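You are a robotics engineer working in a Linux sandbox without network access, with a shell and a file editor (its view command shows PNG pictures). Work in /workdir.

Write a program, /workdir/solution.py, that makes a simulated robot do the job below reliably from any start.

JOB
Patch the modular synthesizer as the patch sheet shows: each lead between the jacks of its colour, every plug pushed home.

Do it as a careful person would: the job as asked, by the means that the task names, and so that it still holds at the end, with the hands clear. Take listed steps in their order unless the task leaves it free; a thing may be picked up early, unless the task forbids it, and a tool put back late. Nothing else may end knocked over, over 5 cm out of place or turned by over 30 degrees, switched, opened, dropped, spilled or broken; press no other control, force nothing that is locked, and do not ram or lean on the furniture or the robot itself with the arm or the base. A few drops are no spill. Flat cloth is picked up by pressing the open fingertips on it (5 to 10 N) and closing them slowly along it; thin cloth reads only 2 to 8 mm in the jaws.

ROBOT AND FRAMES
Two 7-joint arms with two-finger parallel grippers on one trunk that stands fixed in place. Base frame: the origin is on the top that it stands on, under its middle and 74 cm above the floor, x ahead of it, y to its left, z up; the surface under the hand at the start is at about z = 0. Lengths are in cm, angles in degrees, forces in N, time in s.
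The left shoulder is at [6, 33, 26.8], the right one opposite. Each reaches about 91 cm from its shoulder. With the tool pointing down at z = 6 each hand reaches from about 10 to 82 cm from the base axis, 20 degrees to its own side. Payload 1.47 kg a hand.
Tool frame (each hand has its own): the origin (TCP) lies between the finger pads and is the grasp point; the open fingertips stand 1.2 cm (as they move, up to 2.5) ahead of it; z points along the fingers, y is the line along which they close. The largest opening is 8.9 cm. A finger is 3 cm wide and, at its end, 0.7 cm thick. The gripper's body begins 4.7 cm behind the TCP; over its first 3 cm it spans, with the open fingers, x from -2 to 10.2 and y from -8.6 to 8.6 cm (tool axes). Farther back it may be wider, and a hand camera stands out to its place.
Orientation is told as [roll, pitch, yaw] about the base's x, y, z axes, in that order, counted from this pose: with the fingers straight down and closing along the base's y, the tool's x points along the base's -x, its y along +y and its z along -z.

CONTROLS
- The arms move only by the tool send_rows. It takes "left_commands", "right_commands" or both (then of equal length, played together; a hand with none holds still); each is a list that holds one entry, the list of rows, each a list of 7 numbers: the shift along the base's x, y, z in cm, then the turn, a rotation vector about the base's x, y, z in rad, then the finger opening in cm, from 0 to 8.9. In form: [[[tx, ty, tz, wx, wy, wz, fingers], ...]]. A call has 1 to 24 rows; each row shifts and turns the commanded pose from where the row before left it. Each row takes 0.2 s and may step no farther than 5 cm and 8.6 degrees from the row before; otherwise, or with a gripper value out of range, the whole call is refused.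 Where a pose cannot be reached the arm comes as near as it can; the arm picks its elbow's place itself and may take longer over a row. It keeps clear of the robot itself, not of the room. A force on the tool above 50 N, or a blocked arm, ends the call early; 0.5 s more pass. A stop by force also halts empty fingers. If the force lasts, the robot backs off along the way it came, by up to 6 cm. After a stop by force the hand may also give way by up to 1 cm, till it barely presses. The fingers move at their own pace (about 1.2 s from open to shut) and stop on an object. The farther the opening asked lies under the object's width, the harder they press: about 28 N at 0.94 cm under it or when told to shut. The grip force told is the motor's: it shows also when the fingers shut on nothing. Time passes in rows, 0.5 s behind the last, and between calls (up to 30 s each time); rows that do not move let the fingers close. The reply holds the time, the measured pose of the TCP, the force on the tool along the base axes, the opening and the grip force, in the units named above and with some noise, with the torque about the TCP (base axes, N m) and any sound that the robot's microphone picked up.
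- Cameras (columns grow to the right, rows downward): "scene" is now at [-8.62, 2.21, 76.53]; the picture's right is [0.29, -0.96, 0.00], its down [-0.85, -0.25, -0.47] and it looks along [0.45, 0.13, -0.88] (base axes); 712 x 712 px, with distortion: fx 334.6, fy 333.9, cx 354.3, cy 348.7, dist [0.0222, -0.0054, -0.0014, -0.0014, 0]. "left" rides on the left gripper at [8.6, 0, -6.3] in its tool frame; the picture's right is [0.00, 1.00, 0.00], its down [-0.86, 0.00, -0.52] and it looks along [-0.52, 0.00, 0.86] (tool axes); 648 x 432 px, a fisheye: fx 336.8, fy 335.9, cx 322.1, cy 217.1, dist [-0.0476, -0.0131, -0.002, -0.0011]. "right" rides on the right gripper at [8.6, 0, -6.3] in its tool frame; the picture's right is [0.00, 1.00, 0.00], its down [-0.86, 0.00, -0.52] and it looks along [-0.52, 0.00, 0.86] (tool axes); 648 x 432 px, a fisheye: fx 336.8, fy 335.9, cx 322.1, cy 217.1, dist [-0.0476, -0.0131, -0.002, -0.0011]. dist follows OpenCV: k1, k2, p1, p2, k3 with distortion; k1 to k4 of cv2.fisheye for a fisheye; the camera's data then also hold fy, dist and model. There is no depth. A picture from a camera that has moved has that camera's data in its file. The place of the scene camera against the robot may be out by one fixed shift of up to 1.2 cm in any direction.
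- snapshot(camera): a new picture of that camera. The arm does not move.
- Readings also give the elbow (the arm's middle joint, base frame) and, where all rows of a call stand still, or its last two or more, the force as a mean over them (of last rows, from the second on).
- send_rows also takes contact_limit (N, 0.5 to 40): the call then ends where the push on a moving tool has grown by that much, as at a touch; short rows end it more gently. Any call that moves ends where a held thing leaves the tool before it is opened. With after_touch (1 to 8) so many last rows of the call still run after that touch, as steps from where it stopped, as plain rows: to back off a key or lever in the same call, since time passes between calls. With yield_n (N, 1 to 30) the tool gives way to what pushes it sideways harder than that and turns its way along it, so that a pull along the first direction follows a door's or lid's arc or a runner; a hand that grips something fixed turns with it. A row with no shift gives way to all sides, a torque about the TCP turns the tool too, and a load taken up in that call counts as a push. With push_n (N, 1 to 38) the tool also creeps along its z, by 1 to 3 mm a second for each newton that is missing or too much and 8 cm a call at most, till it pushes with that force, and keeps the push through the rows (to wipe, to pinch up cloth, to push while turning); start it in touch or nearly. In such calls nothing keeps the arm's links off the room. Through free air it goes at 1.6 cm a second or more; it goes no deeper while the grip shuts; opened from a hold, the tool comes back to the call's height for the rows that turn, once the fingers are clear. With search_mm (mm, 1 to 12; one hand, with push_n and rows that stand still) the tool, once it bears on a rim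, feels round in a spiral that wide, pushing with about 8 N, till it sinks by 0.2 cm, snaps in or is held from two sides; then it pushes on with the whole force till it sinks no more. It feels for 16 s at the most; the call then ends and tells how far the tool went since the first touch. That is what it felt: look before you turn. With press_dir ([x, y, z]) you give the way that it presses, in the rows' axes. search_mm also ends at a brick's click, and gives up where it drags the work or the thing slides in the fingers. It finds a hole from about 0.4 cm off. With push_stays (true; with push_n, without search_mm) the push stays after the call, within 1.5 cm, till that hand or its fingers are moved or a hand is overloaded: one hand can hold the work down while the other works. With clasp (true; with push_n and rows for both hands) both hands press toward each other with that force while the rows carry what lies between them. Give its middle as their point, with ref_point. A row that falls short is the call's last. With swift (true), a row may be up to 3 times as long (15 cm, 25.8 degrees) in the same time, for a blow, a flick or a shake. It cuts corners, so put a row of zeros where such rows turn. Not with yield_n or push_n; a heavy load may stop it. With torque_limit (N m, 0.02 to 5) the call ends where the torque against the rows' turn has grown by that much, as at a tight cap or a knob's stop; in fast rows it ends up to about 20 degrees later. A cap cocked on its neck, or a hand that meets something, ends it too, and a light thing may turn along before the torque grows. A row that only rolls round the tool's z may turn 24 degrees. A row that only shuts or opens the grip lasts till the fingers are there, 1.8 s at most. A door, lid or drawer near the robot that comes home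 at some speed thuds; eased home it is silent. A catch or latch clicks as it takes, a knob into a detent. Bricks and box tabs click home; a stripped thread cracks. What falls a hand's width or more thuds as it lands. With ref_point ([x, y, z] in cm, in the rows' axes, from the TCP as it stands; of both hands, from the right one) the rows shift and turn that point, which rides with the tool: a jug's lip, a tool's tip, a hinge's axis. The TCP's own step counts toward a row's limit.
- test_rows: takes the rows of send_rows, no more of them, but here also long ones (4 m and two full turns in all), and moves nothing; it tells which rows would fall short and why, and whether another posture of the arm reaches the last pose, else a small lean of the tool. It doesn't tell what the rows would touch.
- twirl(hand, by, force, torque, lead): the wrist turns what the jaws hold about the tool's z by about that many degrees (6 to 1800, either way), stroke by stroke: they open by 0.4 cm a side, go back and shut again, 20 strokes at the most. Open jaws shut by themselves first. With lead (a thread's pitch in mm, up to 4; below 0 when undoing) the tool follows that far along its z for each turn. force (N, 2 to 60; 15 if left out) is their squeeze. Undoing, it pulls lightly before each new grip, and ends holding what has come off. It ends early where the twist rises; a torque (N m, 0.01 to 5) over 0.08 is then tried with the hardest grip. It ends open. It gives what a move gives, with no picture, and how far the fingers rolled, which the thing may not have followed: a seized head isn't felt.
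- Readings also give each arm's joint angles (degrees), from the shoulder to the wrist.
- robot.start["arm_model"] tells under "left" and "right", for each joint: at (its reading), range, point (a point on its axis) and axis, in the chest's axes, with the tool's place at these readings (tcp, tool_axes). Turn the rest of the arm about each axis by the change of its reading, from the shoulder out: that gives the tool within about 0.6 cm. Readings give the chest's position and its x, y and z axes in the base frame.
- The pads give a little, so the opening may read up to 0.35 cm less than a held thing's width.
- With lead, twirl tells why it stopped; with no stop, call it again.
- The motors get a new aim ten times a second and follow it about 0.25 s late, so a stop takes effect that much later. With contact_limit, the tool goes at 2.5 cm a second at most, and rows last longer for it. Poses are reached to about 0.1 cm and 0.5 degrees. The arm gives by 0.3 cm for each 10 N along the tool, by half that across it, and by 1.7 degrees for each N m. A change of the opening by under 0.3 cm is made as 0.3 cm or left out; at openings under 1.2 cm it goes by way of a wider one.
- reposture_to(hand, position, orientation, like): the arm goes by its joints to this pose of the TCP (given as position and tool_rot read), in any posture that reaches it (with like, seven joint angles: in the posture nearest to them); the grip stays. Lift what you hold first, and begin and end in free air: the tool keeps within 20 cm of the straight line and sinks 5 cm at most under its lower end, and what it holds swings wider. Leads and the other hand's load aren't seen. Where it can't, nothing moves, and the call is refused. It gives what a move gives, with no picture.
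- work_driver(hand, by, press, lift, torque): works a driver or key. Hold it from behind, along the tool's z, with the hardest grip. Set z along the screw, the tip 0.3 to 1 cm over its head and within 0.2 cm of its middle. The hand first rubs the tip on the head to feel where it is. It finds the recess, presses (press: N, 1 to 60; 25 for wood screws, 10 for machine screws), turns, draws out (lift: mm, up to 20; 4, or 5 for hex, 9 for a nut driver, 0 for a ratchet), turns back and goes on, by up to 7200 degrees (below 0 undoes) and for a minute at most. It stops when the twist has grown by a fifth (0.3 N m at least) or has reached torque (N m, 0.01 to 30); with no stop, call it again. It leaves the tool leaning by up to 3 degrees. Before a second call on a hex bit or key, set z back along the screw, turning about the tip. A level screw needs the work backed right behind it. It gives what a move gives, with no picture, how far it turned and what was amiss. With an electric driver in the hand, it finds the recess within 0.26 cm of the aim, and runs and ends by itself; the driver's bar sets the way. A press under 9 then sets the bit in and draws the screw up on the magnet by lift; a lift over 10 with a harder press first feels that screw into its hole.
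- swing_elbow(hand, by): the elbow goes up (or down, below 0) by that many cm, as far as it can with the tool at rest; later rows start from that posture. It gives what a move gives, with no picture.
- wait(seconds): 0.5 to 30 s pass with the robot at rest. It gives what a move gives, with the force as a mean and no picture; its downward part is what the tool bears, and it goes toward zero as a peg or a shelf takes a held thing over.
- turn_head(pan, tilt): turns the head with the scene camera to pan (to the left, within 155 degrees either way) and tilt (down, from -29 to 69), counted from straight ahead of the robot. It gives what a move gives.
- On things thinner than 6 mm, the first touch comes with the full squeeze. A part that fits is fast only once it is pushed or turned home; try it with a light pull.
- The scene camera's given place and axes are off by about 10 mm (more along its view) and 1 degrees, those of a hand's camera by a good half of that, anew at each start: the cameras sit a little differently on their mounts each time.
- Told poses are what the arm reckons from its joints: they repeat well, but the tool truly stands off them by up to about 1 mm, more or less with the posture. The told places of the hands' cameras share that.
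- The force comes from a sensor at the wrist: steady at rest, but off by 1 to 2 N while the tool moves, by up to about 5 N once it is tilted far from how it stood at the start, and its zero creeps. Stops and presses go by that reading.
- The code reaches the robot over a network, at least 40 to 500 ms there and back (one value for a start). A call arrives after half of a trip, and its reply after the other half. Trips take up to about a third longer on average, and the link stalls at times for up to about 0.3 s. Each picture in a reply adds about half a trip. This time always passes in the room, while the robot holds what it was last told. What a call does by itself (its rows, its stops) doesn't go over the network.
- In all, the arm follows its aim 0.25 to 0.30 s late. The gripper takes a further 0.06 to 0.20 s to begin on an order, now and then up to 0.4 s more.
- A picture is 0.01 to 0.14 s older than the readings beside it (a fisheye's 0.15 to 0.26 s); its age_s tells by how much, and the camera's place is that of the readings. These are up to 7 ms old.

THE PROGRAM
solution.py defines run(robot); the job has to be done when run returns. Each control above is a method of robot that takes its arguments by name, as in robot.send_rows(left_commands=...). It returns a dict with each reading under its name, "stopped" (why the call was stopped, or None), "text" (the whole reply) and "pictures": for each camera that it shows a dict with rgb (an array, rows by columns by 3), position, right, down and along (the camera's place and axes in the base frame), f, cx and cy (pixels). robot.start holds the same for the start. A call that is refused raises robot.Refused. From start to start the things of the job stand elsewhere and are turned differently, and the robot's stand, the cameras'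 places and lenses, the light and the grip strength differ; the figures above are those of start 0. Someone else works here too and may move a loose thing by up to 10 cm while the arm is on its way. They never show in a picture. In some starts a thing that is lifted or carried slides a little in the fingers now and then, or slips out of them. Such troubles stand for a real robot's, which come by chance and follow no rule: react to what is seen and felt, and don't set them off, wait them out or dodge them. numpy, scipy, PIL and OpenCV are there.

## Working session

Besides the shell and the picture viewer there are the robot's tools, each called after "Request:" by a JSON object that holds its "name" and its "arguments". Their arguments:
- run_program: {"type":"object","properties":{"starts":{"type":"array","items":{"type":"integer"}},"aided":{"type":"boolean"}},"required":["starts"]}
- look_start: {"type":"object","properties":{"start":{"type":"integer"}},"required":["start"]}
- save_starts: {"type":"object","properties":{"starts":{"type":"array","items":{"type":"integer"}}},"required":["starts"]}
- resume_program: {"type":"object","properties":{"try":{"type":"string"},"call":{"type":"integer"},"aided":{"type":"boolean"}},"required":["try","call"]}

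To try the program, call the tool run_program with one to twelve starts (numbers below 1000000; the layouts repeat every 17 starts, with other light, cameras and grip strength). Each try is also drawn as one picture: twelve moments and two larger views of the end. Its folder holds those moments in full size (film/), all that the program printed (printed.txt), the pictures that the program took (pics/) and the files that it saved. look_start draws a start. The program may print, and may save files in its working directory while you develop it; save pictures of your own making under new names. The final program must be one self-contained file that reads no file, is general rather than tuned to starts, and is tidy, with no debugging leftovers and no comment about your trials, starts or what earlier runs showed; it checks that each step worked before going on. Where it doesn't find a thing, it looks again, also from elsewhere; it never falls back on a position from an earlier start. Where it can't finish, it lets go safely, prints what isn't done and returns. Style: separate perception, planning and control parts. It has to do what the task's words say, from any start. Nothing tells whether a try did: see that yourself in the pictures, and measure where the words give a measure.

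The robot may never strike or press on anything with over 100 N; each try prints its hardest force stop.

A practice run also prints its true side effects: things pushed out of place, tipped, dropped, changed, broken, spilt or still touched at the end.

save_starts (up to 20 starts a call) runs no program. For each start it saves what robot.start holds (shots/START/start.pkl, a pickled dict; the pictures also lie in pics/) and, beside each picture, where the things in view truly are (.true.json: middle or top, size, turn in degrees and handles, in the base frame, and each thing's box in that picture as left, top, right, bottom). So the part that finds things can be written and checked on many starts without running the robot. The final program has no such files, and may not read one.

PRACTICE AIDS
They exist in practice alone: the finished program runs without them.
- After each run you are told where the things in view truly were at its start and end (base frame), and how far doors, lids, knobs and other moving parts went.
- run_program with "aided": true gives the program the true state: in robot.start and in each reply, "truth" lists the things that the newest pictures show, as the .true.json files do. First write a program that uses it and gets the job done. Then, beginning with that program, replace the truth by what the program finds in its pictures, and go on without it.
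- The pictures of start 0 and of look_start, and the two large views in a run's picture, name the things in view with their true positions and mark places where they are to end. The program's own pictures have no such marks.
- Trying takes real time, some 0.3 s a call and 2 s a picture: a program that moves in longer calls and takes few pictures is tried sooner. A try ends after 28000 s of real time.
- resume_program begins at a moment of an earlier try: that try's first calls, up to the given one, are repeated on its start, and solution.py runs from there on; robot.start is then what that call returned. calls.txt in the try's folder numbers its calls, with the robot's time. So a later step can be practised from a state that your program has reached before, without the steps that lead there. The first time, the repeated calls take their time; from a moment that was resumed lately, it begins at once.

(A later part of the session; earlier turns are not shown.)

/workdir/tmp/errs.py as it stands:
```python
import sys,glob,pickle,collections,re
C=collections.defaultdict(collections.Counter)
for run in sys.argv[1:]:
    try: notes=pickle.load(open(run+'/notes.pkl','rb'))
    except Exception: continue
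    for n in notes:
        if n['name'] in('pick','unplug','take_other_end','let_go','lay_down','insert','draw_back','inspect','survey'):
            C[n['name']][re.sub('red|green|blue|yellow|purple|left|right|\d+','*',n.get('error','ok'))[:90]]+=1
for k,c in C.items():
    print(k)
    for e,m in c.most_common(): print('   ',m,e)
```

Request:
{"name": "run_program", "arguments": {"starts": [86,87,89,90,91,98,103,104,106,107,108,115]}}

```text
start 86: the program ran to its end; ended at 679 s after 354 calls; force stops 0; side effects: none; picture: runs/038_start86/film.png
truly, at the start (base frame, cm): red patch lead middle [26.5, 65.7, 0.8]; red plug middle [16.7, 67.4, 1.1], turned -88.0 degrees; red plug middle [16.8, 63.4, 1.1], turned -88.0 degrees; yellow patch lead middle [26.8, 57.8, 0.8]; yellow plug middle [17.0, 59.4, 1.1], turned -88.0 degrees; yellow plug middle [17.1, 55.4, 1.1], turned -88.0 degrees; green patch lead middle [24.5, 6.0, 0.8]; green plug middle [14.6, 7.5, 1.1], turned -87.0 degrees; green plug middle [14.8, 3.5, 1.1], turned -87.0 degrees; blue patch lead middle [24.8, -1.9, 0.8]; blue plug middle [15.0, -0.5, 1.1], turned -87.0 degrees; blue plug middle [15.3, -4.5, 1.1], turned -87.0 degrees; purple patch lead middle [25.3, -9.9, 0.8]; purple plug middle [15.5, -8.5, 1.1], turned -87.0 degrees; purple plug middle [15.7, -12.4, 1.1], turned -87.0 degrees; teal t-shirt middle [27.3, 83.2, 4.8], its own corners (two of the hem, then the upper outer ends) [[28.1, 73.8, 0.7], [25.4, 84.2, 0.6], [40.2, 75.1, 1.6], [21.3, 76.3, 0.5]], the middle of its top edge [30.5, 94.2, 0.9], 12% lying open
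truly, at the end (base frame, cm): red patch lead middle [16.7, 43.6, 8.1]; red plug middle [17.5, 35.7, 6.4], turned -18.0 degrees; red plug middle [22.1, 46.5, 6.4], turned 104.0 degrees; yellow patch lead middle [18.5, 40.1, 11.1]; yellow plug middle [18.1, 46.8, 6.4], turned 107.0 degrees; yellow plug middle [21.2, 29.9, 6.4], turned -96.0 degrees; green patch lead middle [21.4, 27.5, 12.6]; green plug middle [21.5, 35.5, 6.5], turned -99.0 degrees; green plug middle [20.9, 24.4, 6.5], turned 75.0 degrees; blue patch lead middle [15.0, 23.8, 7.3]; blue plug middle [20.6, 18.8, 6.4], turned 77.0 degrees; blue plug middle [17.2, 30.1, 6.4], turned -172.0 degrees; purple patch lead middle [13.3, 21.4, 6.5]; purple plug middle [16.6, 19.0, 6.4], turned 77.0 degrees; purple plug middle [16.9, 24.6, 6.4], turned -175.0 degrees; teal t-shirt middle [27.3, 83.2, 4.8], its own corners (two of the hem, then the upper outer ends) [[28.1, 73.8, 0.7], [25.4, 84.2, 0.6], [40.2, 75.1, 1.6], [21.3, 76.3, 0.5]], the middle of its top edge [30.5, 94.2, 0.9], 12% lying open
Mishap: stopped in row 17 (left hand): the force on the tool changed by as much as was asked; the commanded pose now lies on the row's line, as far along as the tool got
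cpu 101.9 t 678.8

start 87: the program ran to its end; ended at 608 s after 331 calls; force stops 0; side effects: none; picture: runs/038_start87/film.png
truly, at the start (base frame, cm): red patch lead middle [25.4, 65.5, 0.8]; red plug middle [15.6, 67.5, 1.1], turned -90.0 degrees; red plug middle [15.6, 63.5, 1.1], turned -90.0 degrees; yellow patch lead middle [25.4, 57.5, 0.8]; yellow plug middle [15.6, 59.5, 1.1], turned -90.0 degrees; yellow plug middle [15.6, 55.5, 1.1], turned -90.0 degrees; green patch lead middle [22.5, 6.6, 0.8]; green plug middle [12.7, 8.2, 1.1], turned -87.0 degrees; green plug middle [12.9, 4.2, 1.1], turned -87.0 degrees; blue patch lead middle [22.9, -1.4, 0.8]; blue plug middle [13.1, 0.2, 1.1], turned -87.0 degrees; blue plug middle [13.3, -3.8, 1.1], turned -87.0 degrees; purple patch lead middle [23.3, -9.3, 0.8]; purple plug middle [13.5, -7.8, 1.1], turned -87.0 degrees; purple plug middle [13.6, -11.8, 1.1], turned -87.0 degrees; teal t-shirt middle [27.2, 83.2, 4.8], its own corners (two of the hem, then the upper outer ends) [[28.1, 73.8, 0.7], [25.3, 84.2, 0.6], [40.2, 75.1, 1.6], [21.3, 76.3, 0.5]], the middle of its top edge [30.5, 94.2, 0.9], 12% lying open
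truly, at the end (base frame, cm): red patch lead middle [14.0, 42.6, 8.1]; red plug middle [16.2, 36.0, 6.6], turned -29.0 degrees; red plug middle [20.1, 47.2, 6.5], turned 105.0 degrees; yellow patch lead middle [15.7, 39.3, 7.5]; yellow plug middle [16.1, 47.1, 6.5], turned 113.0 degrees; yellow plug middle [20.4, 30.5, 6.4], turned -96.0 degrees; green patch lead middle [21.1, 29.0, 13.1]; green plug middle [20.3, 36.1, 6.5], turned -107.0 degrees; green plug middle [20.5, 25.0, 6.4], turned 80.0 degrees; blue patch lead middle [14.6, 24.0, 7.4]; blue plug middle [20.6, 19.4, 6.5], turned 77.0 degrees; blue plug middle [16.4, 30.5, 6.5], turned -174.0 degrees; purple patch lead middle [13.0, 21.6, 6.5]; purple plug middle [16.6, 19.4, 6.4], turned 77.0 degrees; purple plug middle [16.5, 24.9, 6.4], turned -176.0 degrees; teal t-shirt middle [27.2, 83.2, 4.8], its own corners (two of the hem, then the upper outer ends) [[28.1, 73.8, 0.7], [25.3, 84.2, 0.6], [40.2, 75.1, 1.6], [21.3, 76.3, 0.5]], the middle of its top edge [30.5, 94.2, 0.9], 12% lying open
cpu 80.9 t 607.7

start 89: the program ran to its end; ended at 702 s after 347 calls; force stops 0; side effects: none; picture: runs/038_start89/film.png
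truly, at the start (base frame, cm): red patch lead middle [25.4, 55.5, 0.8]; red plug middle [15.7, 57.5, 1.1], turned -90.0 degrees; red plug middle [15.7, 53.5, 1.1], turned -90.0 degrees; yellow patch lead middle [25.4, 47.5, 0.8]; yellow plug middle [15.7, 49.5, 1.1], turned -90.0 degrees; yellow plug middle [15.7, 45.5, 1.1], turned -90.0 degrees; green patch lead middle [24.9, -3.3, 0.8]; green plug middle [15.1, -1.6, 1.1], turned -88.0 degrees; green plug middle [15.2, -5.6, 1.1], turned -88.0 degrees; blue patch lead middle [25.1, -11.3, 0.8]; blue plug middle [15.4, -9.6, 1.1], turned -88.0 degrees; blue plug middle [15.5, -13.6, 1.1], turned -88.0 degrees; purple patch lead middle [25.4, -19.3, 0.8]; purple plug middle [15.6, -17.6, 1.1], turned -88.0 degrees; purple plug middle [15.7, -21.6, 1.1], turned -88.0 degrees; teal t-shirt middle [27.3, 73.2, 4.8], its own corners (two of the hem, then the upper outer ends) [[28.1, 63.8, 0.7], [25.4, 74.2, 0.6], [40.2, 65.1, 1.6], [21.3, 66.3, 0.5]], the middle of its top edge [30.5, 84.2, 0.9], 12% lying open
truly, at the end (base frame, cm): red patch lead middle [23.4, 32.0, 13.5]; red plug middle [17.9, 25.5, 6.4], turned -16.0 degrees; red plug middle [22.6, 36.4, 6.5], turned 109.0 degrees; yellow patch lead middle [21.1, 26.3, 10.9]; yellow plug middle [18.6, 36.6, 6.5], turned 106.0 degrees; yellow plug middle [21.5, 19.7, 6.4], turned -79.0 degrees; green patch lead middle [16.6, 20.8, 9.4]; green plug middle [21.9, 25.3, 6.4], turned -111.0 degrees; green plug middle [21.1, 14.2, 6.4], turned 76.0 degrees; blue patch lead middle [15.3, 13.7, 7.2]; blue plug middle [20.7, 8.7, 6.4], turned 77.0 degrees; blue plug middle [17.5, 20.0, 6.5], turned -173.0 degrees; purple patch lead middle [13.6, 11.5, 6.4];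 purple plug middle [16.8, 8.9, 6.5], turned 77.0 degrees; purple plug middle [17.1, 14.5, 6.4], turned -176.0 degrees; teal t-shirt middle [27.3, 73.2, 4.8], its own corners (two of the hem, then the upper outer ends) [[28.1, 63.8, 0.7], [25.4, 74.2, 0.6], [40.2, 65.1, 1.6], [21.3, 66.3, 0.5]], the middle of its top edge [30.5, 84.2, 0.9], 12% lying open
cpu 104.5 t 701.9

start 90: the program ran to its end; ended at 665 s after 367 calls; force stops 0; side effects: none; picture: runs/038_start90/film.png
truly, at the start (base frame, cm): red patch lead middle [25.4, 60.5, 0.8]; red plug middle [15.6, 62.5, 1.1], turned -90.0 degrees; red plug middle [15.6, 58.5, 1.1], turned -90.0 degrees; yellow patch lead middle [25.4, 52.5, 0.8]; yellow plug middle [15.6, 54.5, 1.1], turned -90.0 degrees; yellow plug middle [15.6, 50.5, 1.1], turned -90.0 degrees; green patch lead middle [25.4, 1.5, 0.8]; green plug middle [15.6, 3.5, 1.1], turned -90.0 degrees; green plug middle [15.6, -0.5, 1.1], turned -90.0 degrees; blue patch lead middle [25.4, -6.5, 0.8]; blue plug middle [15.6, -4.5, 1.1], turned -90.0 degrees; blue plug middle [15.6, -8.5, 1.1], turned -90.0 degrees; purple patch lead middle [25.4, -14.5, 0.8]; purple plug middle [15.6, -12.5, 1.1], turned -90.0 degrees; purple plug middle [15.6, -16.5, 1.1], turned -90.0 degrees; teal t-shirt middle [27.2, 78.2, 4.8], its own corners (two of the hem, then the upper outer ends) [[28.1, 68.8, 0.7], [25.3, 79.2, 0.6], [40.2, 70.1, 1.6], [21.3, 71.3, 0.5]], the middle of its top edge [30.5, 89.2, 0.9], 12% lying open
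truly, at the end (base frame, cm): red patch lead middle [23.5, 37.0, 11.7]; red plug middle [18.4, 29.4, 6.4], turned -29.0 degrees; red plug middle [21.8, 40.7, 6.4], turned 106.0 degrees; yellow patch lead middle [22.0, 31.7, 11.4]; yellow plug middle [17.8, 40.5, 6.5], turned 107.0 degrees; yellow plug middle [22.6, 24.1, 6.4], turned -95.0 degrees; green patch lead middle [22.5, 26.3, 11.8]; green plug middle [22.4, 29.6, 6.4], turned -100.0 degrees; green plug middle [22.9, 18.5, 6.4], turned 77.0 degrees; blue patch lead middle [17.7, 18.8, 8.7]; blue plug middle [23.2, 13.0, 6.4], turned 75.0 degrees; blue plug middle [18.6, 23.9, 6.4], turned -174.0 degrees; purple patch lead middle [15.6, 15.3, 6.5]; purple plug middle [19.2, 12.8, 6.4], turned 77.0 degrees; purple plug middle [18.9, 18.3, 6.5], turned -174.0 degrees; teal t-shirt middle [27.2, 78.2, 4.8], its own corners (two of the hem, then the upper outer ends) [[28.1, 68.8, 0.7], [25.3, 79.2, 0.6], [40.2, 70.1, 1.6], [21.3, 71.3, 0.5]], the middle of its top edge [30.5, 89.2, 0.9], 12% lying open
cpu 102.3 t 665.4

start 91: the program ran to its end; ended at 764 s after 355 calls; force stops 0; side effects: none; picture: runs/038_start91/film.png
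truly, at the start (base frame, cm): red patch lead middle [27.0, 65.7, 0.8]; red plug middle [17.2, 67.4, 1.1], turned -88.0 degrees; red plug middle [17.3, 63.4, 1.1], turned -88.0 degrees; yellow patch lead middle [27.3, 57.8, 0.8]; yellow plug middle [17.5, 59.4, 1.1], turned -88.0 degrees; yellow plug middle [17.6, 55.4, 1.1], turned -88.0 degrees; green patch lead middle [25.4, 6.5, 0.8]; green plug middle [15.7, 8.5, 1.1], turned -90.0 degrees; green plug middle [15.7, 4.5, 1.1], turned -90.0 degrees; blue patch lead middle [25.4, -1.5, 0.8]; blue plug middle [15.6, 0.5, 1.1], turned -90.0 degrees; blue plug middle [15.6, -3.5, 1.1], turned -90.0 degrees; purple patch lead middle [25.4, -9.5, 0.8]; purple plug middle [15.6, -7.5, 1.1], turned -90.0 degrees; purple plug middle [15.6, -11.5, 1.1], turned -90.0 degrees; patch sheet middle [53.1, 26.2, 13.3], turned -92.0 degrees
truly, at the end (base frame, cm): red patch lead middle [22.2, 40.0, 12.9]; red plug middle [16.9, 33.3, 6.4], turned -30.0 degrees; red plug middle [20.7, 44.5, 6.5], turned 114.0 degrees; yellow patch lead middle [17.6, 36.4, 9.6]; yellow plug middle [16.7, 44.4, 6.4], turned 105.0 degrees; yellow plug middle [21.1, 27.8, 6.4], turned -96.0 degrees; green patch lead middle [23.0, 25.9, 13.0]; green plug middle [20.9, 33.4, 6.5], turned -110.0 degrees; green plug middle [21.2, 22.3, 6.4], turned 77.0 degrees; blue patch lead middle [15.4, 21.4, 7.2]; blue plug middle [21.3, 16.8, 6.5], turned 76.0 degrees; blue plug middle [17.1, 27.8, 6.5], turned -174.0 degrees; purple patch lead middle [13.8, 19.1, 6.5]; purple plug middle [17.3, 16.7, 6.5], turned 82.0 degrees; purple plug middle [17.2, 22.2, 6.4], turned -173.0 degrees; teal t-shirt middle [27.3, 83.2, 4.8], its own corners (two of the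 hem, then the upper outer ends) [[28.1, 73.8, 0.7], [25.4, 84.2, 0.6], [40.2, 75.1, 1.6], [21.3, 76.3, 0.5]], the middle of its top edge [30.5, 94.2, 0.9], 12% lying open
cpu 105.8 t 763.9

start 98: the program ran to its end; ended at 837 s after 479 calls; force stops 0; side effects: none; picture: runs/038_start98/film.png
truly, at the start (base frame, cm): red patch lead middle [25.4, 60.5, 0.8]; red plug middle [15.6, 62.5, 1.1], turned -90.0 degrees; red plug middle [15.6, 58.5, 1.1], turned -90.0 degrees; yellow patch lead middle [25.4, 52.5, 0.8]; yellow plug middle [15.6, 54.5, 1.1], turned -90.0 degrees; yellow plug middle [15.6, 50.5, 1.1], turned -90.0 degrees; green patch lead middle [25.4, 1.5, 0.8]; green plug middle [15.6, 3.5, 1.1], turned -90.0 degrees; green plug middle [15.6, -0.5, 1.1], turned -90.0 degrees; blue patch lead middle [25.4, -6.5, 0.8]; blue plug middle [15.6, -4.5, 1.1], turned -90.0 degrees; blue plug middle [15.6, -8.5, 1.1], turned -90.0 degrees; purple patch lead middle [25.4, -14.5, 0.8]; purple plug middle [15.6, -12.5, 1.1], turned -90.0 degrees; purple plug middle [15.6, -16.5, 1.1], turned -90.0 degrees; teal t-shirt middle [27.2, 78.2, 4.8], its own corners (two of the hem, then the upper outer ends) [[28.1, 68.8, 0.7], [25.3, 79.2, 0.6], [40.2, 70.1, 1.6], [21.3, 71.3, 0.5]], the middle of its top edge [30.5, 89.2, 0.9], 12% lying open
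truly, at the end (base frame, cm): red patch lead middle [22.2, 37.4, 13.1]; red plug middle [17.4, 30.2, 6.4], turned -31.0 degrees; red plug middle [21.1, 41.5, 6.4], turned 109.0 degrees; yellow patch lead middle [17.5, 33.0, 8.2]; yellow plug middle [17.1, 41.3, 6.4], turned 106.0 degrees; yellow plug middle [21.6, 24.8, 6.4], turned -81.0 degrees; green patch lead middle [17.8, 23.6, 10.8]; green plug middle [21.4, 30.4, 6.4], turned -110.0 degrees; green plug middle [21.8, 19.3, 6.5], turned 84.0 degrees; blue patch lead middle [17.6, 19.5, 10.5]; blue plug middle [22.0, 13.7, 6.4], turned 74.0 degrees; blue plug middle [17.6, 24.7, 6.5], turned -173.0 degrees; purple patch lead middle [14.5, 16.0, 6.4]; purple plug middle [18.0, 13.6, 6.4], turned 86.0 degrees; purple plug middle [17.8, 19.1, 6.4], turned -175.0 degrees; teal t-shirt middle [27.2, 78.2, 4.8], its own corners (two of the hem, then the upper outer ends) [[28.1, 68.8, 0.7], [25.3, 79.2, 0.6], [40.2, 70.1, 1.6], [21.3, 71.3, 0.5]], the middle of its top edge [30.5, 89.2, 0.9], 12% lying open
Mishap: the pin did not find its jack
Mishap: the pin did not find its jack
Mishap: stopped in row 15 (left hand): the force on the tool changed by as much as was asked; the commanded pose now lies on the row's line, as far along as the tool got
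cpu 105.7 t 837.0

start 103: the program ran to its end; ended at 728 s after 337 calls; force stops 0; side effects: none; picture: runs/038_start103/film.png
truly, at the start (base frame, cm): red patch lead middle [26.5, 65.7, 0.8]; red plug middle [16.7, 67.4, 1.1], turned -88.0 degrees; red plug middle [16.8, 63.4, 1.1], turned -88.0 degrees; yellow patch lead middle [26.8, 57.8, 0.8]; yellow plug middle [17.0, 59.4, 1.1], turned -88.0 degrees; yellow plug middle [17.1, 55.4, 1.1], turned -88.0 degrees; green patch lead middle [24.5, 6.0, 0.8]; green plug middle [14.6, 7.5, 1.1], turned -87.0 degrees; green plug middle [14.8, 3.5, 1.1], turned -87.0 degrees; blue patch lead middle [24.8, -1.9, 0.8]; blue plug middle [15.0, -0.5, 1.1], turned -87.0 degrees; blue plug middle [15.3, -4.5, 1.1], turned -87.0 degrees; purple patch lead middle [25.3, -9.9, 0.8]; purple plug middle [15.5, -8.5, 1.1], turned -87.0 degrees; purple plug middle [15.7, -12.4, 1.1], turned -87.0 degrees; teal t-shirt middle [27.3, 83.2, 4.8], its own corners (two of the hem, then the upper outer ends) [[28.1, 73.8, 0.7], [25.4, 84.2, 0.6], [40.2, 75.1, 1.6], [21.3, 76.3, 0.5]], the middle of its top edge [30.5, 94.2, 0.9], 12% lying open
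truly, at the end (base frame, cm): red patch lead middle [15.7, 42.3, 7.8]; red plug middle [17.5, 35.7, 6.4], turned -26.0 degrees; red plug middle [22.1, 46.5, 6.4], turned 110.0 degrees; yellow patch lead middle [17.6, 38.8, 7.4]; yellow plug middle [18.1, 46.8, 6.4], turned 106.0 degrees; yellow plug middle [21.2, 29.9, 6.4], turned -96.0 degrees; green patch lead middle [20.8, 27.8, 12.8]; green plug middle [21.5, 35.5, 6.4], turned -110.0 degrees; green plug middle [20.9, 24.4, 6.4], turned 76.0 degrees; blue patch lead middle [14.9, 23.8, 7.3]; blue plug middle [20.6, 18.8, 6.4], turned 71.0 degrees; blue plug middle [17.2, 30.1, 6.4], turned -173.0 degrees; purple patch lead middle [13.3, 21.3, 6.5]; purple plug middle [16.6, 19.0, 6.4], turned 77.0 degrees; purple plug middle [16.9, 24.6, 6.4], turned -174.0 degrees; teal t-shirt middle [27.3, 83.2, 4.8], its own corners (two of the hem, then the upper outer ends) [[28.1, 73.8, 0.7], [25.4, 84.2, 0.6], [40.2, 75.1, 1.6], [21.3, 76.3, 0.5]], the middle of its top edge [30.5, 94.2, 0.9], 12% lying open
cpu 79.7 t 727.8

start 104: the program ran to its end; ended at 699 s after 355 calls; force stops 0; side effects: none; picture: runs/038_start104/film.png
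truly, at the start (base frame, cm): red patch lead middle [25.4, 65.5, 0.8]; red plug middle [15.6, 67.5, 1.1], turned -90.0 degrees; red plug middle [15.6, 63.5, 1.1], turned -90.0 degrees; yellow patch lead middle [25.4, 57.5, 0.8]; yellow plug middle [15.6, 59.5, 1.1], turned -90.0 degrees; yellow plug middle [15.6, 55.5, 1.1], turned -90.0 degrees; green patch lead middle [22.5, 6.6, 0.8]; green plug middle [12.7, 8.2, 1.1], turned -87.0 degrees; green plug middle [12.9, 4.2, 1.1], turned -87.0 degrees; blue patch lead middle [22.9, -1.4, 0.8]; blue plug middle [13.1, 0.2, 1.1], turned -87.0 degrees; blue plug middle [13.3, -3.8, 1.1], turned -87.0 degrees; purple patch lead middle [23.3, -9.3, 0.8]; purple plug middle [13.5, -7.8, 1.1], turned -87.0 degrees; purple plug middle [13.6, -11.8, 1.1], turned -87.0 degrees; orange polishing cloth middle [26.1, -28.4, 1.7], its own corners [[19.7, -22.3, 0.1], [17.1, -29.9, 0.6], [34.2, -30.6, 0.1], [30.6, -19.4, 0.1]], 26% lying open
truly, at the end (base frame, cm): red patch lead middle [14.0, 42.9, 8.5]; red plug middle [16.3, 36.0, 6.4], turned -24.0 degrees; red plug middle [20.1, 47.2, 6.4], turned 105.0 degrees; yellow patch lead middle [16.0, 39.2, 7.4]; yellow plug middle [16.1, 47.1, 6.4], turned 105.0 degrees; yellow plug middle [20.4, 30.5, 6.4], turned -96.0 degrees; green patch lead middle [21.4, 28.7, 13.0]; green plug middle [20.3, 36.1, 6.4], turned -108.0 degrees; green plug middle [20.5, 25.0, 6.4], turned 77.0 degrees; blue patch lead middle [16.2, 23.1, 9.7]; blue plug middle [20.6, 19.4, 6.5], turned 78.0 degrees; blue plug middle [16.4, 30.5, 6.4], turned -176.0 degrees; purple patch lead middle [15.4, 20.3, 9.0]; purple plug middle [16.6, 19.3, 6.4], turned 77.0 degrees; purple plug middle [16.5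, 24.9, 6.5], turned -175.0 degrees; teal t-shirt middle [27.2, 83.2, 4.8], its own corners (two of the hem, then the upper outer ends) [[28.1, 73.8, 0.7], [25.3, 84.2, 0.6], [40.2, 75.1, 1.6], [21.3, 76.3, 0.5]], the middle of its top edge [30.5, 94.2, 0.9], 12% lying open
Mishap: stopped in row 13 (left hand): the force on the tool changed by as much as was asked; the commanded pose now lies on the row's line, as far along as the tool got
cpu 102.7 t 698.8

start 106: the program ran to its end; ended at 792 s after 362 calls; force stops 0; side effects: none; picture: runs/038_start106/film.png
truly, at the start (base frame, cm): red patch lead middle [25.4, 55.5, 0.8]; red plug middle [15.6, 57.5, 1.1], turned -90.0 degrees; red plug middle [15.6, 53.5, 1.1], turned -90.0 degrees; yellow patch lead middle [25.4, 47.5, 0.8]; yellow plug middle [15.6, 49.5, 1.1], turned -90.0 degrees; yellow plug middle [15.6, 45.5, 1.1], turned -90.0 degrees; green patch lead middle [24.9, -3.3, 0.8]; green plug middle [15.1, -1.6, 1.1], turned -88.0 degrees; green plug middle [15.2, -5.6, 1.1], turned -88.0 degrees; blue patch lead middle [25.1, -11.3, 0.8]; blue plug middle [15.4, -9.6, 1.1], turned -88.0 degrees; blue plug middle [15.5, -13.6, 1.1], turned -88.0 degrees; purple patch lead middle [25.4, -19.3, 0.8]; purple plug middle [15.6, -17.6, 1.1], turned -88.0 degrees; purple plug middle [15.7, -21.6, 1.1], turned -88.0 degrees; teal t-shirt middle [27.2, 73.2, 4.8], its own corners (two of the hem, then the upper outer ends) [[28.1, 63.8, 0.7], [25.3, 74.2, 0.6], [40.2, 65.1, 1.6], [21.3, 66.3, 0.5]], the middle of its top edge [30.5, 84.2, 0.9], 12% lying open
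truly, at the end (base frame, cm): red patch lead middle [23.0, 31.9, 12.9]; red plug middle [17.9, 25.6, 6.4], turned -14.0 degrees; red plug middle [22.6, 36.4, 6.4], turned 113.0 degrees; yellow patch lead middle [17.0, 26.8, 9.0]; yellow plug middle [18.6, 36.6, 6.4], turned 113.0 degrees; yellow plug middle [21.5, 19.7, 6.5], turned -78.0 degrees; green patch lead middle [16.6, 20.6, 8.9]; green plug middle [21.9, 25.3, 6.4], turned -107.0 degrees; green plug middle [21.1, 14.2, 6.4], turned 78.0 degrees; blue patch lead middle [15.4, 13.5, 7.1]; blue plug middle [20.7, 8.7, 6.5], turned 76.0 degrees; blue plug middle [17.5, 20.0, 6.4], turned -170.0 degrees; purple patch lead middle [13.6, 11.6, 6.4]; purple plug middle [16.8, 8.9, 6.4], turned 77.0 degrees; purple plug middle [17.1, 14.5, 6.5], turned -176.0 degrees; teal t-shirt middle [27.2, 73.2, 4.8], its own corners (two of the hem, then the upper outer ends) [[28.1, 63.8, 0.7], [25.3, 74.2, 0.6], [40.2, 65.1, 1.6], [21.3, 66.3, 0.5]], the middle of its top edge [30.5, 84.2, 0.9], 12% lying open
Mishap: stopped in row 7 (left hand): the force on the tool changed by as much as was asked; the commanded pose now lies on the row's line, as far along as the tool got
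cpu 101.4 t 792.0

start 107: the program ran to its end; ended at 633 s after 350 calls; force stops 0; side effects: none; picture: runs/038_start107/film.png
truly, at the start (base frame, cm): red patch lead middle [25.4, 60.5, 0.8]; red plug middle [15.7, 62.5, 1.1], turned -90.0 degrees; red plug middle [15.7, 58.5, 1.1], turned -90.0 degrees; yellow patch lead middle [25.4, 52.5, 0.8]; yellow plug middle [15.7, 54.5, 1.1], turned -90.0 degrees; yellow plug middle [15.7, 50.5, 1.1], turned -90.0 degrees; green patch lead middle [25.4, 1.5, 0.8]; green plug middle [15.7, 3.5, 1.1], turned -90.0 degrees; green plug middle [15.6, -0.5, 1.1], turned -90.0 degrees; blue patch lead middle [25.4, -6.5, 0.8]; blue plug middle [15.6, -4.5, 1.1], turned -90.0 degrees; blue plug middle [15.6, -8.5, 1.1], turned -90.0 degrees; purple patch lead middle [25.4, -14.5, 0.8]; purple plug middle [15.6, -12.5, 1.1], turned -90.0 degrees; purple plug middle [15.6, -16.5, 1.1], turned -90.0 degrees; teal t-shirt middle [27.3, 78.2, 4.8], its own corners (two of the hem, then the upper outer ends) [[28.1, 68.8, 0.7], [25.4, 79.2, 0.6], [40.2, 70.1, 1.6], [21.3, 71.3, 0.5]], the middle of its top edge [30.5, 89.2, 0.9], 12% lying open
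truly, at the end (base frame, cm): red patch lead middle [22.7, 36.9, 13.4]; red plug middle [18.4, 29.4, 6.4], turned -30.0 degrees; red plug middle [21.8, 40.7, 6.5], turned 106.0 degrees; yellow patch lead middle [17.4, 30.5, 9.5]; yellow plug middle [17.8, 40.5, 6.5], turned 112.0 degrees; yellow plug middle [22.7, 24.1, 6.4], turned -96.0 degrees; green patch lead middle [17.6, 24.4, 9.3]; green plug middle [22.4, 29.6, 6.5], turned -108.0 degrees; green plug middle [22.9, 18.5, 6.4], turned 82.0 degrees; blue patch lead middle [17.3, 17.3, 7.0]; blue plug middle [23.2, 13.0, 6.4], turned 80.0 degrees; blue plug middle [18.6, 23.8, 6.4], turned -170.0 degrees; purple patch lead middle [15.8, 15.3, 6.4]; purple plug middle [19.2, 12.8, 6.4], turned 91.0 degrees; purple plug middle [18.9, 18.3, 6.5], turned -175.0 degrees; teal t-shirt middle [27.3, 78.2, 4.8], its own corners (two of the hem, then the upper outer ends) [[28.1, 68.8, 0.7], [25.4, 79.2, 0.6], [40.2, 70.1, 1.6], [21.3, 71.3, 0.5]], the middle of its top edge [30.5, 89.2, 0.9], 12% lying open
Mishap: stopped in row 8 (left hand): the force on the tool changed by as much as was asked; the commanded pose now lies on the row's line, as far along as the tool got
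cpu 102.9 t 632.5

start 108: the program ran to its end; ended at 615 s after 349 calls; force stops 0; side effects: none; picture: runs/038_start108/film.png
truly, at the start (base frame, cm): red patch lead middle [27.0, 65.7, 0.8]; red plug middle [17.2, 67.4, 1.1], turned -88.0 degrees; red plug middle [17.3, 63.4, 1.1], turned -88.0 degrees; yellow patch lead middle [27.2, 57.8, 0.8]; yellow plug middle [17.4, 59.4, 1.1], turned -88.0 degrees; yellow plug middle [17.6, 55.4, 1.1], turned -88.0 degrees; green patch lead middle [25.4, 6.5, 0.8]; green plug middle [15.6, 8.5, 1.1], turned -90.0 degrees; green plug middle [15.6, 4.5, 1.1], turned -90.0 degrees; blue patch lead middle [25.4, -1.5, 0.8]; blue plug middle [15.6, 0.5, 1.1], turned -90.0 degrees; blue plug middle [15.6, -3.5, 1.1], turned -90.0 degrees; purple patch lead middle [25.4, -9.5, 0.8]; purple plug middle [15.6, -7.5, 1.1], turned -90.0 degrees; purple plug middle [15.6, -11.5, 1.1], turned -90.0 degrees; teal t-shirt middle [27.2, 83.2, 4.8], its own corners (two of the hem, then the upper outer ends) [[28.1, 73.8, 0.7], [25.3, 84.2, 0.6], [40.2, 75.1, 1.6], [21.3, 76.3, 0.5]], the middle of its top edge [30.5, 94.2, 0.9], 12% lying open
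truly, at the end (base frame, cm): red patch lead middle [15.0, 40.7, 8.2]; red plug middle [16.9, 33.3, 6.4], turned -30.0 degrees; red plug middle [20.6, 44.5, 6.4], turned 103.0 degrees; yellow patch lead middle [17.9, 35.4, 8.6]; yellow plug middle [16.6, 44.4, 6.4], turned 114.0 degrees; yellow plug middle [21.0, 27.9, 6.4], turned -96.0 degrees; green patch lead middle [23.1, 26.2, 12.8]; green plug middle [20.9, 33.4, 6.4], turned -106.0 degrees; green plug middle [21.2, 22.3, 6.4], turned 77.0 degrees; blue patch lead middle [15.3, 21.4, 7.3]; blue plug middle [21.3, 16.8, 6.5], turned 76.0 degrees; blue plug middle [17.0, 27.8, 6.4], turned -174.0 degrees; purple patch lead middle [13.8, 19.0, 6.5]; purple plug middle [17.3, 16.7, 6.5], turned 83.0 degrees; purple plug middle [17.2, 22.2, 6.4], turned -175.0 degrees; teal t-shirt middle [27.2, 83.2, 4.8], its own corners (two of the hem, then the upper outer ends) [[28.1, 73.8, 0.7], [25.3, 84.2, 0.6], [40.2, 75.1, 1.6], [21.3, 76.3, 0.5]], the middle of its top edge [30.5, 94.2, 0.9], 12% lying open
cpu 84.6 t 614.5

start 115: the program ran to its end; ended at 714 s after 378 calls; force stops 0; side effects: none; picture: runs/038_start115/film.png
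truly, at the start (base frame, cm): red patch lead middle [25.4, 60.5, 0.8]; red plug middle [15.7, 62.5, 1.1], turned -90.0 degrees; red plug middle [15.7, 58.5, 1.1], turned -90.0 degrees; yellow patch lead middle [25.4, 52.5, 0.8]; yellow plug middle [15.7, 54.5, 1.1], turned -90.0 degrees; yellow plug middle [15.7, 50.5, 1.1], turned -90.0 degrees; green patch lead middle [25.4, 1.5, 0.8]; green plug middle [15.7, 3.5, 1.1], turned -90.0 degrees; green plug middle [15.6, -0.5, 1.1], turned -90.0 degrees; blue patch lead middle [25.4, -6.5, 0.8]; blue plug middle [15.6, -4.5, 1.1], turned -90.0 degrees; blue plug middle [15.6, -8.5, 1.1], turned -90.0 degrees; purple patch lead middle [25.4, -14.5, 0.8]; purple plug middle [15.6, -12.5, 1.1], turned -90.0 degrees; purple plug middle [15.6, -16.5, 1.1], turned -90.0 degrees; patch sheet middle [51.2, 23.5, 13.3], turned -92.0 degrees
truly, at the end (base frame, cm): red patch lead middle [22.2, 37.3, 13.7]; red plug middle [17.5, 30.2, 6.4], turned -28.0 degrees; red plug middle [21.1, 41.5, 6.5], turned 106.0 degrees; yellow patch lead middle [17.6, 32.9, 8.4]; yellow plug middle [17.1, 41.3, 6.5], turned 105.0 degrees; yellow plug middle [21.6, 24.8, 6.4], turned -96.0 degrees; green patch lead middle [17.9, 23.5, 11.0]; green plug middle [21.5, 30.4, 6.4], turned -108.0 degrees; green plug middle [21.8, 19.3, 6.4], turned 77.0 degrees; blue patch lead middle [17.5, 19.5, 10.4]; blue plug middle [22.0, 13.7, 6.4], turned 76.0 degrees; blue plug middle [17.6, 24.7, 6.5], turned -175.0 degrees; purple patch lead middle [14.6, 16.1, 6.4]; purple plug middle [18.0, 13.6, 6.4], turned 77.0 degrees; purple plug middle [17.8, 19.1, 6.5], turned -176.0 degrees; teal t-shirt middle [27.3, 78.2, 4.8], its own corners (two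 of the hem, then the upper outer ends) [[28.1, 68.8, 0.7], [25.4, 79.2, 0.6], [40.2, 70.1, 1.6], [21.3, 71.3, 0.5]], the middle of its top edge [30.5, 89.2, 0.9], 12% lying open
Mishap: stopped in row 14 (left hand): the force on the tool changed by as much as was asked; the commanded pose now lies on the row's line, as far along as the tool got
cpu 105.2 t 713.7
```

```bash
cd /workdir; cp solution.py tmp/solution_038_hook.py; cp -r src tmp/src_038; python dev/notes.py runs/038_start87 0 400 | grep -E "insert|draw_back|inspect|press" | cut -c1-150; python tmp/errs.py runs/038* 2>/dev/null
```

```text
46 63 t99+28 insert (,right,purple,(5,1)) -> None
54 61 t112+9 press (,right) -> None
63 79 t127+23 insert (,left,purple,(4,1)) -> None
71 77 t139+8 press (,left) -> None
100 117 t191+28 insert (,right,blue,(5,0)) -> None
108 115 t205+9 press (,right) -> None
117 131 t219+19 insert (,left,blue,(3,1)) -> None
125 129 t230+4 press (,left) -> None
152 168 t278+27 insert (,right,yellow,(3,0)) -> None
160 166 t292+6 press (,right) -> None
168 185 t305+25 insert (,left,yellow,(0,1)) -> None
176 183 t316+10 press (,left) -> None
206 229 t369+40 insert (,right,red,(2,1)) -> None
214 227 t384+18 press (,right) -> None
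229 243 t409+19 insert (,left,red,(0,0)) -> None
237 241 t420+4 press (,left) -> None
264 284 t469+29 insert (,right,green,(4,0)) -> None
272 276 t482+4 press (,right) -> None
276 282 t486+6 press (,right) -> None
284 298 t498+19 insert (,left,green,(2,0)) -> None
292 296 t510+4 press (,left) -> None
298 311 t517+16 inspect () -> ({'red': 9.1, 'yellow': 8.7, 'green': 7.2, 'blue': 8.7, 'purple': 13.1},(red,yellow,green,blue))
312 318 t533+39 draw_back (,green) -> None
318 330 t573+13 inspect () -> ({'red': 9.0, 'yellow': 8.9, 'green': 12.5, 'blue': 8.7, 'purple': 13.2},(red,yellow,green,blue))
survey
    12 ok
pick
    60 ok
take_other_end
    60 ok
insert
    120 ok
    2 Mishap('the pin did not find its jack')
inspect
    33 ok
draw_back
    15 ok
    6 Mishap("stopped in row * (* hand): the force on the tool changed by as much as was asked; 
```

```bash
cd /workdir; python dev/notes.py runs/038_start98 0 500 | grep -E "insert|draw_back|inspect|feel_grip|enter|take_other|let_go|unplug| pick" | cut -c1-200
```

```text
24 35 t49+21 pick (,purple) -> None
35 45 t70+22 take_other_end (,right,purple) -> None
45 63 t93+31 insert (,right,purple,(5,1)) -> None
47 53 t97+10 enter (,right) -> None
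63 80 t124+24 insert (,left,purple,(4,1)) -> None
65 71 t126+10 enter (,left) -> None
80 91 t148+19 pick (,blue) -> None
91 101 t167+22 take_other_end (,right,blue) -> None
101 119 t189+29 insert (,right,blue,(5,0)) -> None
103 109 t192+10 enter (,right) -> None
119 138 t218+24 insert (,left,blue,(3,1)) -> None
121 131 t219+14 enter (,left) -> None
138 149 t242+18 pick (,yellow) -> None
149 159 t260+22 take_other_end (,left,yellow) -> None
159 203 t283+64 insert (,right,yellow,(3,0)) -> Mishap('the pin did not find its jack')
161 203 t288+59 enter (,right) -> Mishap('the pin did not find its jack')
204 249 t349+61 insert (,right,yellow,(3,0)) -> Mishap('the pin did not find its jack')
207 249 t352+58 enter (,right) -> Mishap('the pin did not find its jack')
250 290 t412+60 insert (,right,yellow,(3,0)) -> None
252 279 t415+39 enter (,right) -> None
290 307 t472+24 insert (,left,yellow,(0,1)) -> None
292 298 t474+10 enter (,left) -> None
307 318 t496+18 pick (,red) -> None
318 330 t514+24 take_other_end (,left,red) -> None
330 347 t537+29 insert (,right,red,(2,1)) -> None
332 338 t542+10 enter (,right) -> None
347 370 t566+30 insert (,left,red,(0,0)) -> None
350 362 t569+18 enter (,left) -> None
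370 381 t596+18 pick (,green) -> None
381 391 t615+23 take_other_end (,right,green) -> None
391 408 t638+28 insert (,right,green,(4,0)) -> None
393 399 t642+10 enter (,right) -> None
408 425 t667+23 insert (,left,green,(2,0)) -> None
410 416 t668+10 enter (,left) -> None
425 438 t690+16 inspect () -> ({'red': 6.7, 'yellow': 8.5, 'green': 8.2, 'blue': 13.7, 'purple': 17.1},(red,yellow,green,blue))
439 447 t705+43 draw_back (,green) -> Mishap("stopped in row 15 (left hand): the force on the tool changed by as much as was asked; the commanded pose now lies on the row's line, as far along as the t
447 459 t748+15 inspect () -> ({'red': 6.5, 'yellow': 8.4, 'green': 10.7, 'blue': 14.0, 'purple': 17.7},(red,yellow,green,blue))
460 466 t763+40 draw_back (,red) -> None
466 478 t804+12 inspect () -> ({'red': 11.8, 'yellow': 8.5, 'green': 10.8, 'blue': 14.0, 'purple': 17.3},(red,yellow,green,blue))
```

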